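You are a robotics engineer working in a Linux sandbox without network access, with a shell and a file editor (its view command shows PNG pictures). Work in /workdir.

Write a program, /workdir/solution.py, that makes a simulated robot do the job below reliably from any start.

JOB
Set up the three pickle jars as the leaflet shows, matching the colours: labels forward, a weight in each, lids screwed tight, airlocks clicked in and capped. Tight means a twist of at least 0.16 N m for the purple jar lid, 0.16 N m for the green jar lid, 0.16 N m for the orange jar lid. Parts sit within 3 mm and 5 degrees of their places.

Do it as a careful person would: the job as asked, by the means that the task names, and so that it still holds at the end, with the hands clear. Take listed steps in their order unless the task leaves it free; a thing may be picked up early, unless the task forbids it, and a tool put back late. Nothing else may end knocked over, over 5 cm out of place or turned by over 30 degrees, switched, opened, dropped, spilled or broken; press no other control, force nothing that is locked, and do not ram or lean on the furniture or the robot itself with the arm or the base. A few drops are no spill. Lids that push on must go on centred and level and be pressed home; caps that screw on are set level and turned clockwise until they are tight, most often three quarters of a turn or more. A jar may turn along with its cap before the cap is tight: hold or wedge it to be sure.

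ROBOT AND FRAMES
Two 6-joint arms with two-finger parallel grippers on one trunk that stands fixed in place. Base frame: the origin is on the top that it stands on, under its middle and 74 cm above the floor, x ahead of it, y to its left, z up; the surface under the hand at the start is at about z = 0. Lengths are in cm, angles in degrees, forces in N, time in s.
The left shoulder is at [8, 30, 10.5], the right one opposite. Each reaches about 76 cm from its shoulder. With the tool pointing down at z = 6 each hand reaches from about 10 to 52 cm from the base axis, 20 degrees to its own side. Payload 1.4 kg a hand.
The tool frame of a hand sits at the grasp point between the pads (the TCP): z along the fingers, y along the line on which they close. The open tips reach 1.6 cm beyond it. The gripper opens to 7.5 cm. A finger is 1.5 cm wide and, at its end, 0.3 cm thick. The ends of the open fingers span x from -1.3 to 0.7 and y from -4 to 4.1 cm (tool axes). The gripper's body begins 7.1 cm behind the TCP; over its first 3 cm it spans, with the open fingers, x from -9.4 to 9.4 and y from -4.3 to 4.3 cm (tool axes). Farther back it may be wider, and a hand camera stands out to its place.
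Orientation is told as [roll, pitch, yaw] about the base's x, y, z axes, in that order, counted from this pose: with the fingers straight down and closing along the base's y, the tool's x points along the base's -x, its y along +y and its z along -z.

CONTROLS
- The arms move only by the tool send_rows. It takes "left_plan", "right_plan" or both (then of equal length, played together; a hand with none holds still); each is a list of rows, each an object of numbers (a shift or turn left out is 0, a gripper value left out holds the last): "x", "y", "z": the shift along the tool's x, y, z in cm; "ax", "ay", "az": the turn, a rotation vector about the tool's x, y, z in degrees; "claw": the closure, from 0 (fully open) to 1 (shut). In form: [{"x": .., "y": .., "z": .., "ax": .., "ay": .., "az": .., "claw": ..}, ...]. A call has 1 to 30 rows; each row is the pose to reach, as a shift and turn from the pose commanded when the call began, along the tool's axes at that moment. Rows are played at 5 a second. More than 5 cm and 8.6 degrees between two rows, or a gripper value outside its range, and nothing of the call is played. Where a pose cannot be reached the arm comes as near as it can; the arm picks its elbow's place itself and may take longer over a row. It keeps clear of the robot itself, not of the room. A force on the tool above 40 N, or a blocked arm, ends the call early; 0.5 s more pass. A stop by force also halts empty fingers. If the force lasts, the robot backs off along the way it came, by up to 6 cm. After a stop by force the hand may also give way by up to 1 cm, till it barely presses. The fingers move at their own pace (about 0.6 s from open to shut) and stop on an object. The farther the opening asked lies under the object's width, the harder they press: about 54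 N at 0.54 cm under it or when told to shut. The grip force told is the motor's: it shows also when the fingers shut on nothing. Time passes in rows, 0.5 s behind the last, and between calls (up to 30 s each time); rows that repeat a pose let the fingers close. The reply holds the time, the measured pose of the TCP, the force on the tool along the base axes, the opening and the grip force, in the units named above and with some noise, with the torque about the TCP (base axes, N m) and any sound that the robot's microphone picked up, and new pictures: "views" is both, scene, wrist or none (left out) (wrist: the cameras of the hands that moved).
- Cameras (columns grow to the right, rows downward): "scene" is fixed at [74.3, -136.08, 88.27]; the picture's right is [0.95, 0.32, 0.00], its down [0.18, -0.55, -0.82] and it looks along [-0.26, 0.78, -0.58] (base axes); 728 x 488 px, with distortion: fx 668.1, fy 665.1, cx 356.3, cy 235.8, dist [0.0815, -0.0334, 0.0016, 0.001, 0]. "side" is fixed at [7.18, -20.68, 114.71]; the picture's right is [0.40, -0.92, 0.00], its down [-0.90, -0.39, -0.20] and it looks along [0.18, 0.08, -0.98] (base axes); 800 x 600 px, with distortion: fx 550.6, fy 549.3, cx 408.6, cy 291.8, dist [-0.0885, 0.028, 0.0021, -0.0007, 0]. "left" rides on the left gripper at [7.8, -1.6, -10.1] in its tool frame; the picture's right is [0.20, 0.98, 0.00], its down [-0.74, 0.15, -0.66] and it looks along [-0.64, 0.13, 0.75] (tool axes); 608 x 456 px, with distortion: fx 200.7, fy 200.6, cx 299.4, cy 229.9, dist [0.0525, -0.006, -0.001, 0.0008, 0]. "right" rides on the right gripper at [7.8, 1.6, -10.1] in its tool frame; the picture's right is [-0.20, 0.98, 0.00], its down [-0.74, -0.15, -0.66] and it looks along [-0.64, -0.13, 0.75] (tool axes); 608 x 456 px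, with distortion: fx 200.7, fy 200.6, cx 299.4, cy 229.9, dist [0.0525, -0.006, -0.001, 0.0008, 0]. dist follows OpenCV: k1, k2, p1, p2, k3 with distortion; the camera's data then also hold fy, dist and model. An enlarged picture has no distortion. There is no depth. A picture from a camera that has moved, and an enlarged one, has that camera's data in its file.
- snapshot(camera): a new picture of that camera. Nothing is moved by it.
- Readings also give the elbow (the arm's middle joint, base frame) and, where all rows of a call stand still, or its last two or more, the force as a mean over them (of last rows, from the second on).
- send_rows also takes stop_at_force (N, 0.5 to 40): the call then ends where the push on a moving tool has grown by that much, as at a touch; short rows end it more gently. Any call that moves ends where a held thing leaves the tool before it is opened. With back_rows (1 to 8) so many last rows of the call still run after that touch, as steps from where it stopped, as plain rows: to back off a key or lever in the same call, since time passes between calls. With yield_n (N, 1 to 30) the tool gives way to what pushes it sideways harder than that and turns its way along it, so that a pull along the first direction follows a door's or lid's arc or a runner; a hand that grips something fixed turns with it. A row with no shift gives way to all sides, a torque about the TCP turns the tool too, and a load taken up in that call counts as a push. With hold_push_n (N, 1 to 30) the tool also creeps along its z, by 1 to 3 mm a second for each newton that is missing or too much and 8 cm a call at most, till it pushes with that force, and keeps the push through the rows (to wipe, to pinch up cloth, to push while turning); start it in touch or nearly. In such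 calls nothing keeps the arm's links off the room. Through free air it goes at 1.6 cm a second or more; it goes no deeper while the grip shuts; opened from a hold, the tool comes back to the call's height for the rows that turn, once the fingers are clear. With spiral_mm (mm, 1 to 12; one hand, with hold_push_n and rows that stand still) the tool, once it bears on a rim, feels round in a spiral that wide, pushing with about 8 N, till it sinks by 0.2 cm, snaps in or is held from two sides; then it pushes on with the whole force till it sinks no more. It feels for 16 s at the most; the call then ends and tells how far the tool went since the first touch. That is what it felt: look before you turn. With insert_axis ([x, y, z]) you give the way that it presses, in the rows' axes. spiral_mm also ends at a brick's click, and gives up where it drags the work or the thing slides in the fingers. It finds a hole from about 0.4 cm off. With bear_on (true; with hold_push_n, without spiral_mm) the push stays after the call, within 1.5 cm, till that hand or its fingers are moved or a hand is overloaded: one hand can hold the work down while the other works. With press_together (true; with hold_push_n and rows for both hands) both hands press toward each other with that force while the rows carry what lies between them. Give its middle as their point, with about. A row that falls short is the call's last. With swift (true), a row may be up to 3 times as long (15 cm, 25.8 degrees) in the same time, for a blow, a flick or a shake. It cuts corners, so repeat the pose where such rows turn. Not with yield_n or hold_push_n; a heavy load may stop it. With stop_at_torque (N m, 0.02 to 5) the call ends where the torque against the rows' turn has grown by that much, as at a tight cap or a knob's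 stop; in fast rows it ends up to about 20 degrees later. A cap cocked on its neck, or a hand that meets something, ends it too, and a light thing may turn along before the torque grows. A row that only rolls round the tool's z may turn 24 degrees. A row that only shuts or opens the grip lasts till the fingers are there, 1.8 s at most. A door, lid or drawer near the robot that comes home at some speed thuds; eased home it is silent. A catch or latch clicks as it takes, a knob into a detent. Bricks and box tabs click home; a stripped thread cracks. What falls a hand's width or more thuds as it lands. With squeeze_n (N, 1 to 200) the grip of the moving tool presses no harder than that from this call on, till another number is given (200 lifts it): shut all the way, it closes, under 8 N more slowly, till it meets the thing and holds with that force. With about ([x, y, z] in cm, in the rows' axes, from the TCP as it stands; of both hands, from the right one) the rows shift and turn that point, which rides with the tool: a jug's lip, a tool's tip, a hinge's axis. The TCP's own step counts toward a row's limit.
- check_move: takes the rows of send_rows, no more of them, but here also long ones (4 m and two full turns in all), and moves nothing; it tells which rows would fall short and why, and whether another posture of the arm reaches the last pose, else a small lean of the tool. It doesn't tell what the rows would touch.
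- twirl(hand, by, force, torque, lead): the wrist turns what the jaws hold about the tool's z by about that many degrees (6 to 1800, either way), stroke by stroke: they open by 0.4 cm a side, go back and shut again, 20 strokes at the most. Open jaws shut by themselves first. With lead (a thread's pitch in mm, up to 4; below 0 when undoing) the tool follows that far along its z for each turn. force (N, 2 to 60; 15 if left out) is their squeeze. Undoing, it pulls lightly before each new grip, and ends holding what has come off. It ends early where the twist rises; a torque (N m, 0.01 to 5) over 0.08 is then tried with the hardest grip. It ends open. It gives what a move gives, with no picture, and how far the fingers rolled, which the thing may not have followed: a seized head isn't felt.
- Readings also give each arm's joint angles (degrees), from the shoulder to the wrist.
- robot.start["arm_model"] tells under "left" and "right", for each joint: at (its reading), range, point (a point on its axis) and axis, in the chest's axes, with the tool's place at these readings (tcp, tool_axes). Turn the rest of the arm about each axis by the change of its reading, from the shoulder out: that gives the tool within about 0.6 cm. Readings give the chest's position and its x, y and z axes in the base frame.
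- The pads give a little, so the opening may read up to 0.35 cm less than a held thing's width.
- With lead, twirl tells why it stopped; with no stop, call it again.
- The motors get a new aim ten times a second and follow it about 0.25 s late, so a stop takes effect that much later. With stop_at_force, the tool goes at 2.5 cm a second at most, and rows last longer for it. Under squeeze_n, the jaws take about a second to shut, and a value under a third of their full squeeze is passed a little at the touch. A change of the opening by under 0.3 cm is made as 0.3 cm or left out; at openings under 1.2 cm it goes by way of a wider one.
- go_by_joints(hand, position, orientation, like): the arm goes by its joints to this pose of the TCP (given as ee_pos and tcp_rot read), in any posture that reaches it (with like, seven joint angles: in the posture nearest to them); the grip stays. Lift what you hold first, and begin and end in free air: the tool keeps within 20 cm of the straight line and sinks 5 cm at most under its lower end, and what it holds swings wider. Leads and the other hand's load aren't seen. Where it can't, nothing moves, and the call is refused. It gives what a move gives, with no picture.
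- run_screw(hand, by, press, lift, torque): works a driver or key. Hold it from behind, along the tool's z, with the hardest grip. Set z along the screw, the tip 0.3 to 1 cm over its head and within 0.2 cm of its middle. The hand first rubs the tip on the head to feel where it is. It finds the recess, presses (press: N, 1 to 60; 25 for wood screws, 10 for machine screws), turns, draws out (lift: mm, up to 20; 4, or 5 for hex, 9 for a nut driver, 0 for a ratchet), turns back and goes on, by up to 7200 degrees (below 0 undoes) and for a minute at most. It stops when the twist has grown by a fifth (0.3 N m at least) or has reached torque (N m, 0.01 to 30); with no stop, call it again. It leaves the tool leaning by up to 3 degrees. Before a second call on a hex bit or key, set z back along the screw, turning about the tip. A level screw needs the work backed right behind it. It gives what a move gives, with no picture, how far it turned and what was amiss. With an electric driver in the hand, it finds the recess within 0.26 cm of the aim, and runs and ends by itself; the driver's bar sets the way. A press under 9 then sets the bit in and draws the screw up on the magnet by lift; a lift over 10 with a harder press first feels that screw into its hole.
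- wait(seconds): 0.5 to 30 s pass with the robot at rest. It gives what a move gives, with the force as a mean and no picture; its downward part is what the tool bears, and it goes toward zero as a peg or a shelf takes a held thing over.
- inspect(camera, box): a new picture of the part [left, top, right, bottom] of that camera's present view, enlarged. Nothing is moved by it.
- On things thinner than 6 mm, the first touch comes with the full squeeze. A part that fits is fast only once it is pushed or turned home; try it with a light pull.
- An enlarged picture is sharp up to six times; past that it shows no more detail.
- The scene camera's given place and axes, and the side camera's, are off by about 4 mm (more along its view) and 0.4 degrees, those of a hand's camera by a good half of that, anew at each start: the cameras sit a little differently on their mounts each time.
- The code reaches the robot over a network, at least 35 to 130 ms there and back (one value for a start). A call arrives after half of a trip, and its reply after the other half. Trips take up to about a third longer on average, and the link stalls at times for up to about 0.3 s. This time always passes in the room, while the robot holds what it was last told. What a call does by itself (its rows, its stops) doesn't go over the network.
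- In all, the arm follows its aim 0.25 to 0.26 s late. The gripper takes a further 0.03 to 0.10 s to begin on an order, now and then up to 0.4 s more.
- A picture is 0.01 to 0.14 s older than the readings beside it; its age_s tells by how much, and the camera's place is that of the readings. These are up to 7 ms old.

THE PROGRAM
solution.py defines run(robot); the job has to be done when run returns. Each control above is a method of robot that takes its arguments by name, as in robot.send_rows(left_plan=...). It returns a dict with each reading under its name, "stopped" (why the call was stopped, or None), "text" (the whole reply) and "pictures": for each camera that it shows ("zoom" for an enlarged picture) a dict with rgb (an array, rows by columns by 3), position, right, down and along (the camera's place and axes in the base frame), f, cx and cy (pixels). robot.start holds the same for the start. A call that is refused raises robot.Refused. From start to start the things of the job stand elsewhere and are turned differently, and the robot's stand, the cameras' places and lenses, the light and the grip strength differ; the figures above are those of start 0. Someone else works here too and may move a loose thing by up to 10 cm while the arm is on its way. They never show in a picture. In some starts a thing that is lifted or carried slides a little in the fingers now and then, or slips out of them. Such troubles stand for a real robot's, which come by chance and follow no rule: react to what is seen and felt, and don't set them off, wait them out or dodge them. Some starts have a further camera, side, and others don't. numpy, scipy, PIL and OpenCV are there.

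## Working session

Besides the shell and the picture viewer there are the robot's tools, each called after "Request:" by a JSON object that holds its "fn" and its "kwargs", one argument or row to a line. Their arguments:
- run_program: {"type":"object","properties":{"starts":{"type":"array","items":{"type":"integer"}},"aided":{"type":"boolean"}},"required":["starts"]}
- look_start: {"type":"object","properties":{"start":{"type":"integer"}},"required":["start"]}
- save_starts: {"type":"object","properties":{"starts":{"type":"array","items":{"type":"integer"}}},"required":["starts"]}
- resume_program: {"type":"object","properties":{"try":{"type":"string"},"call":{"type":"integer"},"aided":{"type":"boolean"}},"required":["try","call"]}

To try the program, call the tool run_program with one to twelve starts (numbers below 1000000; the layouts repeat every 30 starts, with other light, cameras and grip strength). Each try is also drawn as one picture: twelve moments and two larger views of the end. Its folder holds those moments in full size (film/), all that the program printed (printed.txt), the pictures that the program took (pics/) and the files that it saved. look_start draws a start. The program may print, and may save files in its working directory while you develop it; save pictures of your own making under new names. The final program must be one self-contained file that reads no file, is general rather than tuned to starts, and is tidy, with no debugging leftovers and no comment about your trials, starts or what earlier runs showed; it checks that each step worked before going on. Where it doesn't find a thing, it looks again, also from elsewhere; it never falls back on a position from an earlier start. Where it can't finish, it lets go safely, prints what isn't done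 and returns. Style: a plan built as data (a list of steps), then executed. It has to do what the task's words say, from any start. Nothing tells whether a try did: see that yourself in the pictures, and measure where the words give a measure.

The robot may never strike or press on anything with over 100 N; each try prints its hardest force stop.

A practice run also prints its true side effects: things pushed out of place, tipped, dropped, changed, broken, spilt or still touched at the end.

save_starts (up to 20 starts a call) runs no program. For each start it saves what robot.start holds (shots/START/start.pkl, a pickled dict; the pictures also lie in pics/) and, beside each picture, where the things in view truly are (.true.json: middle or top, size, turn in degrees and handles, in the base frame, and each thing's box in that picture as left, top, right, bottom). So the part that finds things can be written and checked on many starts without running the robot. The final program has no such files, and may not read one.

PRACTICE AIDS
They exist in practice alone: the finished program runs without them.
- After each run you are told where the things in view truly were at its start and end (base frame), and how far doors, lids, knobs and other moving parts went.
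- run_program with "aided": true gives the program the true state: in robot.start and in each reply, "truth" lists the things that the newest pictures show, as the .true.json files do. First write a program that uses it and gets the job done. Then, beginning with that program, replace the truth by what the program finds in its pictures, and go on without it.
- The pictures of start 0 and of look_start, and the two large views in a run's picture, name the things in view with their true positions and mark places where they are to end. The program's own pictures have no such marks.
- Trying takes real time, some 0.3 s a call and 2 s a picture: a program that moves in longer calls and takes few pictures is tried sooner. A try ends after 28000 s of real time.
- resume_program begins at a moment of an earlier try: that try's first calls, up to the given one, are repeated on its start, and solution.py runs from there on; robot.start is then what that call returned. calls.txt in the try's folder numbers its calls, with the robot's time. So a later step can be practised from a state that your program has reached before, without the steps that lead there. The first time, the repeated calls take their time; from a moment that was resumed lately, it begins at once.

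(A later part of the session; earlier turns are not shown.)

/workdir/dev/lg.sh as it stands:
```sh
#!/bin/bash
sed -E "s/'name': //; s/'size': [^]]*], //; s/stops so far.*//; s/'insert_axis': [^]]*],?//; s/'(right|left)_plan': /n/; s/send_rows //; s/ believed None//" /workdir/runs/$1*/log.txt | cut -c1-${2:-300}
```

View /tmp/a.png

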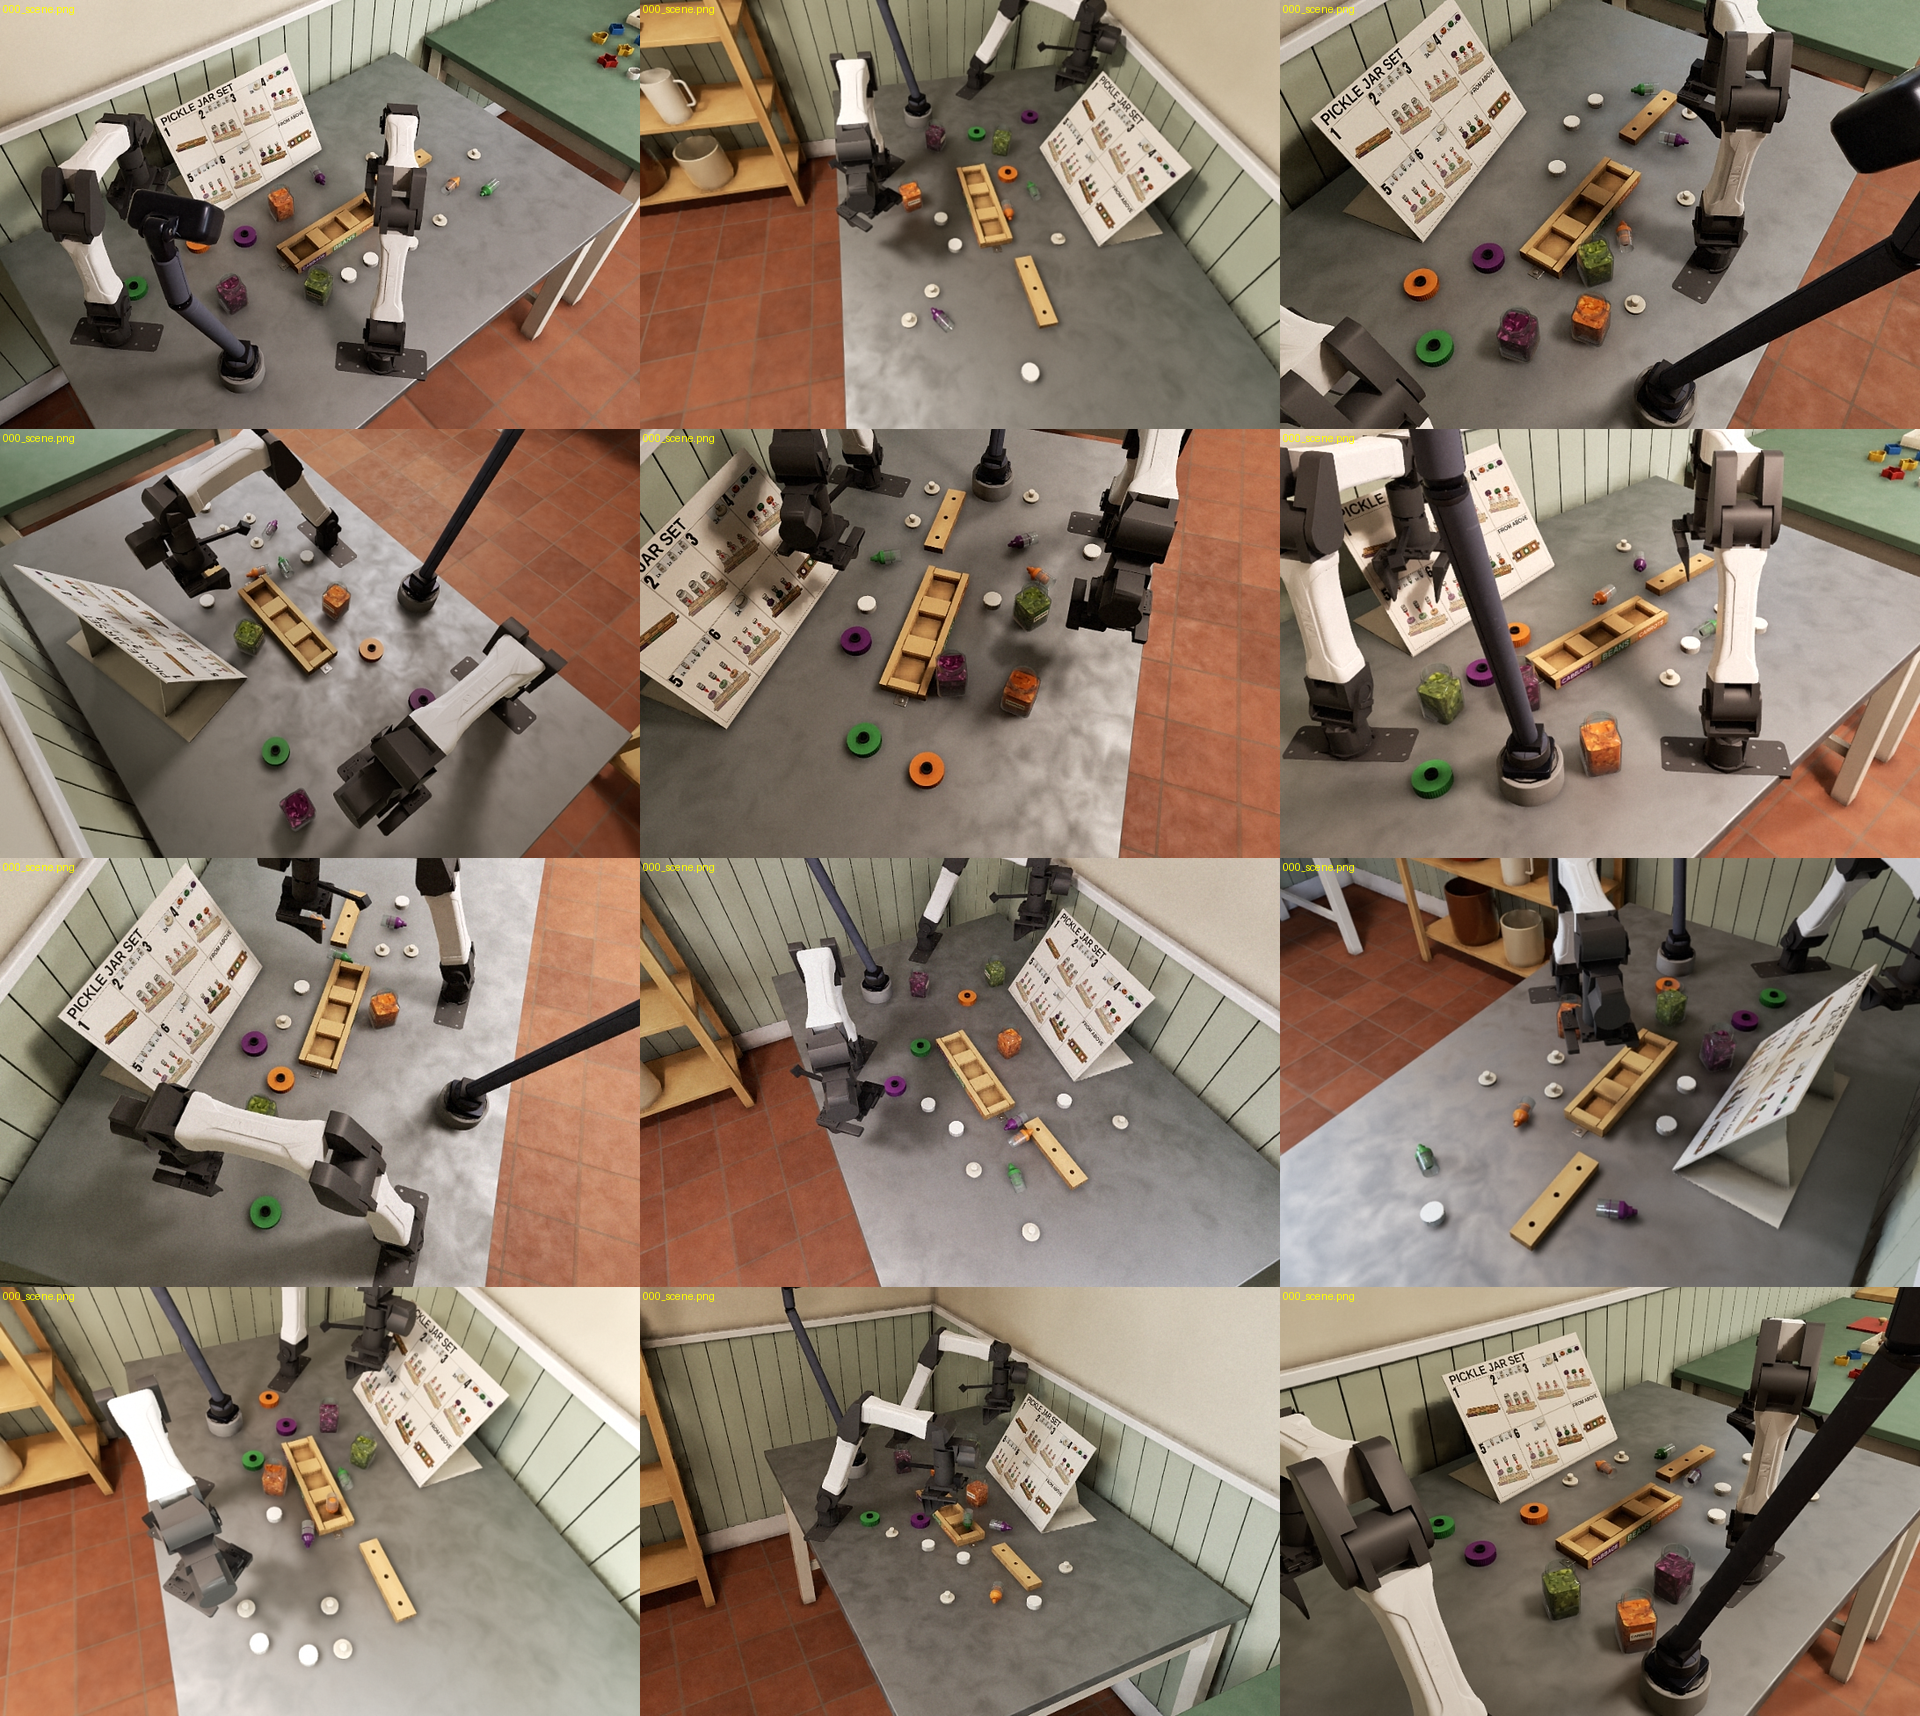

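```bash
cd /workdir && ls runs/012_start0 runs/009_start0 | head -50; cat runs/012_start0/solution.py 2>/dev/null; cat runs/009_start0/solution.py 2>/dev/null; dev/lg.sh 012 220 | tail -40
```

```text
runs/009_start0:
calls.txt
cp_cal.pkl
cp_jars.pkl
cp_weights.pkl
film
film.png
fits
log.txt
pics
printed.txt
solution.py

runs/012_start0:
calls.txt
cp_screwed.pkl
film
film.png
fits
log.txt
pics
printed.txt
solution.py
import sys; sys.path.insert(0,'/workdir/dev')
from exp import *
def down(arm): return [float(v) for v in arm.tool[:3,:3].T@-Z]
def run(robot):
    P,B,goal=restore(robot,'/workdir/runs/010_start0/cp_lidon.pkl'); P.n=276; hook(P); R=B.arms['right']; R.take(P.wait(seconds=0.5))
    lid=R.held; R.held=None
    centre=place(goal)+[0,0,0.3]
    head=bearing(centre-BASES['right']); stops=0
    for k in range(6):
        T=frame(centre+1.35*Z)@facing(head+55,20)@frame(-Z)
        R.follow(leg(R,R.tool,T)); R.settle(T,0.15)
        R.shut(30); look(P,R,lid)
        T=R.tool
        s=R.follow(turned(T,np.outer(-np.arange(1,23)*5,Z),centre),hold_push_n=3,insert_axis=down(R),stop_at_torque=0.3)
        P.say('turned',norm(between(T,R.tool)[3:])); t=look(P,R,lid)
        if s: P.wait(seconds=0.6); stops+=1
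        centre[2]=t['foot_top_z'][0]
        R.set_opening(7.2)
        if stops==2: break
    look(P,R,lid); R.move(moved(R.tool,4*Z)); lid.pose=goal; lid.pocket='orange'
    checkpoint(P,B,'screwed')
import sys; sys.path.insert(0,'/workdir/dev')
from exp import *
def run(robot):
    P=Proxy(robot); hook(P); B=Bench(P); R=B.arms['right']
    import common
    B.things=[from_truth(t) for t in common.truth(0)]
    B.calibration.state[-3:]=[40.6,-23.7,-45]
    B.things+=[Thing('rack',None,B.calibration.rack()),Thing('stand',None,frame([65.5,-41,0],-45*Z))]
    B.calibrate(R); P.say('cal',B.calibration.errors('right'),B.calibration.state[-3:])
    checkpoint(P,B,'cal')
    for c in ('orange','green'):
        jar,=B.find('jar',c); best=None
        for k in range(4):
            r=choose(B,R,jar,seat(B,'jar',c)@spin(Z,90*k))
            if best is None or r[3]+r[4]<best[3]+best[4]: best=r
        at,g,goal,c1,c2=best; P.say('plan',c1,c2,lean(g))
        pick(P,B,R,jar,at,g,200)
        goal=line_up(P,B,R,goal,(4,2.3,2.3))
        look(P,R,jar)
        for h in (1.5,1.0,0.5,0.0,-0.2):
            R.move(moved(goal@np.linalg.inv(R.hold),h*Z),0.25); P.say('h',h,place(R.tool@R.hold)-place(goal))
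        look(P,R,jar)
        release(P,B,R,jar); jar.pose=goal; jar.pocket=c
    checkpoint(P,B,'jars')
    for c in ('orange','green'):
        goal=seat(B,'weight',c)
        w=min([t for t in B.find('weight') if not t.pocket],key=lambda t:norm(t.middle-BASES['right']))
        at,g,goal,c1,c2=choose(B,R,w,goal); P.say('plan',c1,c2,lean(g))
        pick(P,B,R,w,at,g,200)
        goal=line_up(P,B,R,goal,(5,3.6,3.6))
        look(P,R,w)
        for h in (2.5,1.0,0.3,0.0):
            R.move(moved(goal@np.linalg.inv(R.hold),h*Z),0.4); P.say('h',h,place(R.tool@R.hold)-place(goal))
        look(P,R,w)
        release(P,B,R,w); w.pose=goal; w.pocket=c
    checkpoint(P,B,'weights')
    c='orange'; lid,=B.find('lid',c)
    at,g,goal,c1,c2=choose(B,R,lid,seat(B,'lid',c)); P.say('plan',c1,c2,lean(g))
    pick(P,B,R,lid,at,g,200)
    goal=line_up(P,B,R,goal,(4,2.1,2.1)); look(P,R,lid)
    checkpoint(P,B,'lid',goal)
    for h in (1.5,1.2,0.9,0.6,0.3,0.0):
        R.move(moved(goal@np.linalg.inv(R.hold),h*Z),0.25); P.say('h',h,place(R.tool@R.hold)-place(goal))
        look(P,R,lid)
[277] wait {'seconds': 0.5} t 298.9 pos [47.03, -30.12, 10.89] F [-0.79, -0.07, 0.36] T [0.04, -0.02, 0.01] w 7.17 0.1 
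[278] {n23} t 304.1 pos [47.32, -30.77, 11.12] F [0.9, -0.4, -1.2] T [-0.04, -0.02, -0.04] w 7.17 0.1 
[279] {n1} t 304.9 pos [47.32, -30.73, 11.39] F [-2.9, -0.3, -1.6] T [-0.02, -0.03, 0.01] w 7.17 0.1 
[280] {n5, 'squeeze_n': 30} t 307.1 pos [47.27, -30.68, 11.33] F [-0.23, 0.14, -0.06] T [0.03, 0.05, 0.0] w 5.78 32.1 
[281] TRUE {'orange jar lid', 'centre': [47.3, -30.4, 10.2], 'yaw': -110.0, 'tilt': 0, 'foot_top_z': [9.0, 11.4]}
[282] {n22, 'hold_push_n': 3,  'stop_at_torque': 0.3} t 312.4 pos [46.99, -30.22, 11.1] F [-3.7, 1.3, 5.4] T [-0.08, 0.04, 0.16] w 5.78 32.1 
[282] turned 108.81735103927187
[283] TRUE {'orange jar lid', 'centre': [47.4, -30.4, 10.1], 'yaw': 141.0, 'tilt': 0, 'foot_top_z': [8.8, 11.3]}
[284] {n2} t 313.7 pos [47.05, -30.18, 10.87] F [-2.5, -0.04, 0.53] T [0.03, 0.02, 0.0] w 7.17 0.0 
[285] {n22} t 318.7 pos [47.22, -30.86, 10.92] F [1.2, 0.4, 0.9] T [-0.03, 0.01, -0.02] w 7.17 0.1 
[286] {n1} t 319.5 pos [47.27, -30.71, 11.13] F [0.9, 0.4, 0.0] T [0.01, -0.03, -0.03] w 7.17 0.1 
[287] {n5, 'squeeze_n': 30} t 321.6 pos [47.28, -30.66, 11.16] F [0.03, -0.03, 1.42] T [0.07, 0.1, -0.03] w 5.75 26.1 
[288] TRUE {'orange jar lid', 'centre': [47.4, -30.4, 10.0], 'yaw': 141.0, 'tilt': 0, 'foot_top_z': [8.8, 11.3]}
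[289] {n22, 'hold_push_n': 3,  'stop_at_torque': 0.3} t 325.1 pos [47.13, -30.53, 11.11] F [-2.5, -0.3, 0.0] T [0.05, 0.01, 0.02] w 5.68 31.3 STOP stopped in row 6 (right hand): the torque grew by the amount asked; the c
[289] turned 23.508469159519425
[290] TRUE {'orange jar lid', 'centre': [47.4, -30.4, 10.0], 'yaw': 120.0, 'tilt': 0, 'foot_top_z': [8.8, 11.2]}
[291] wait {'seconds': 0.6} t 326.3 pos [47.13, -30.53, 11.11] F [-2.63, -0.35, 0.03] T [0.08, 0.0, 0.02] w 5.68 31.3 
[292] {n2} t 327.5 pos [47.25, -30.58, 11.21] F [-2.01, -0.02, -0.51] T [0.01, 0.01, 0.0] w 7.17 0.1 
[293] {n5} t 329.2 pos [47.27, -30.77, 11.17] F [0.9, 0.2, 1.4] T [0.0, 0.04, 0.02] w 7.17 0.0 
[294] {n5, 'squeeze_n': 30} t 331.4 pos [47.23, -30.68, 11.11] F [1.67, -0.15, 1.29] T [-0.02, 0.09, -0.02] w 5.71 31.4 
[295] TRUE {'orange jar lid', 'centre': [47.4, -30.4, 10.0], 'yaw': 120.0, 'tilt': 0, 'foot_top_z': [8.8, 11.2]}
[296] {n22, 'hold_push_n': 3,  'stop_at_torque': 0.3} t 332.5 pos [47.22, -30.66, 11.09] F [-1.7, 0.2, 0.0] T [-0.01, -0.02, 0.04] w 5.75 32.0 STOP stopped in row 3 (right hand): the torque grew by the amount asked; the 
[296] turned 0.7584601409945386
[297] TRUE {'orange jar lid', 'centre': [47.3, -30.3, 10.0], 'yaw': 120.0, 'tilt': 0, 'foot_top_z': [8.8, 11.3]}
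[298] wait {'seconds': 0.6} t 333.8 pos [47.22, -30.66, 11.09] F [-2.01, 0.32, -0.1] T [0.03, 0.0, 0.04] w 5.75 32.0 
[299] {n2} t 335.0 pos [47.22, -30.64, 11.09] F [0.73, -0.01, -0.07] T [0.03, -0.03, 0.03] w 7.24 0.0 
[300] TRUE {'orange jar lid', 'centre': [47.4, -30.4, 10.0], 'yaw': 120.0, 'tilt': 0, 'foot_top_z': [8.8, 11.2]}
[301] {n4} t 336.5 pos [47.29, -30.61, 15.19] F [-3.0, 1.1, -2.4] T [0.03, -0.01, 0.0] w 7.24 0.0 
[301] CHECKPOINT screwed
```

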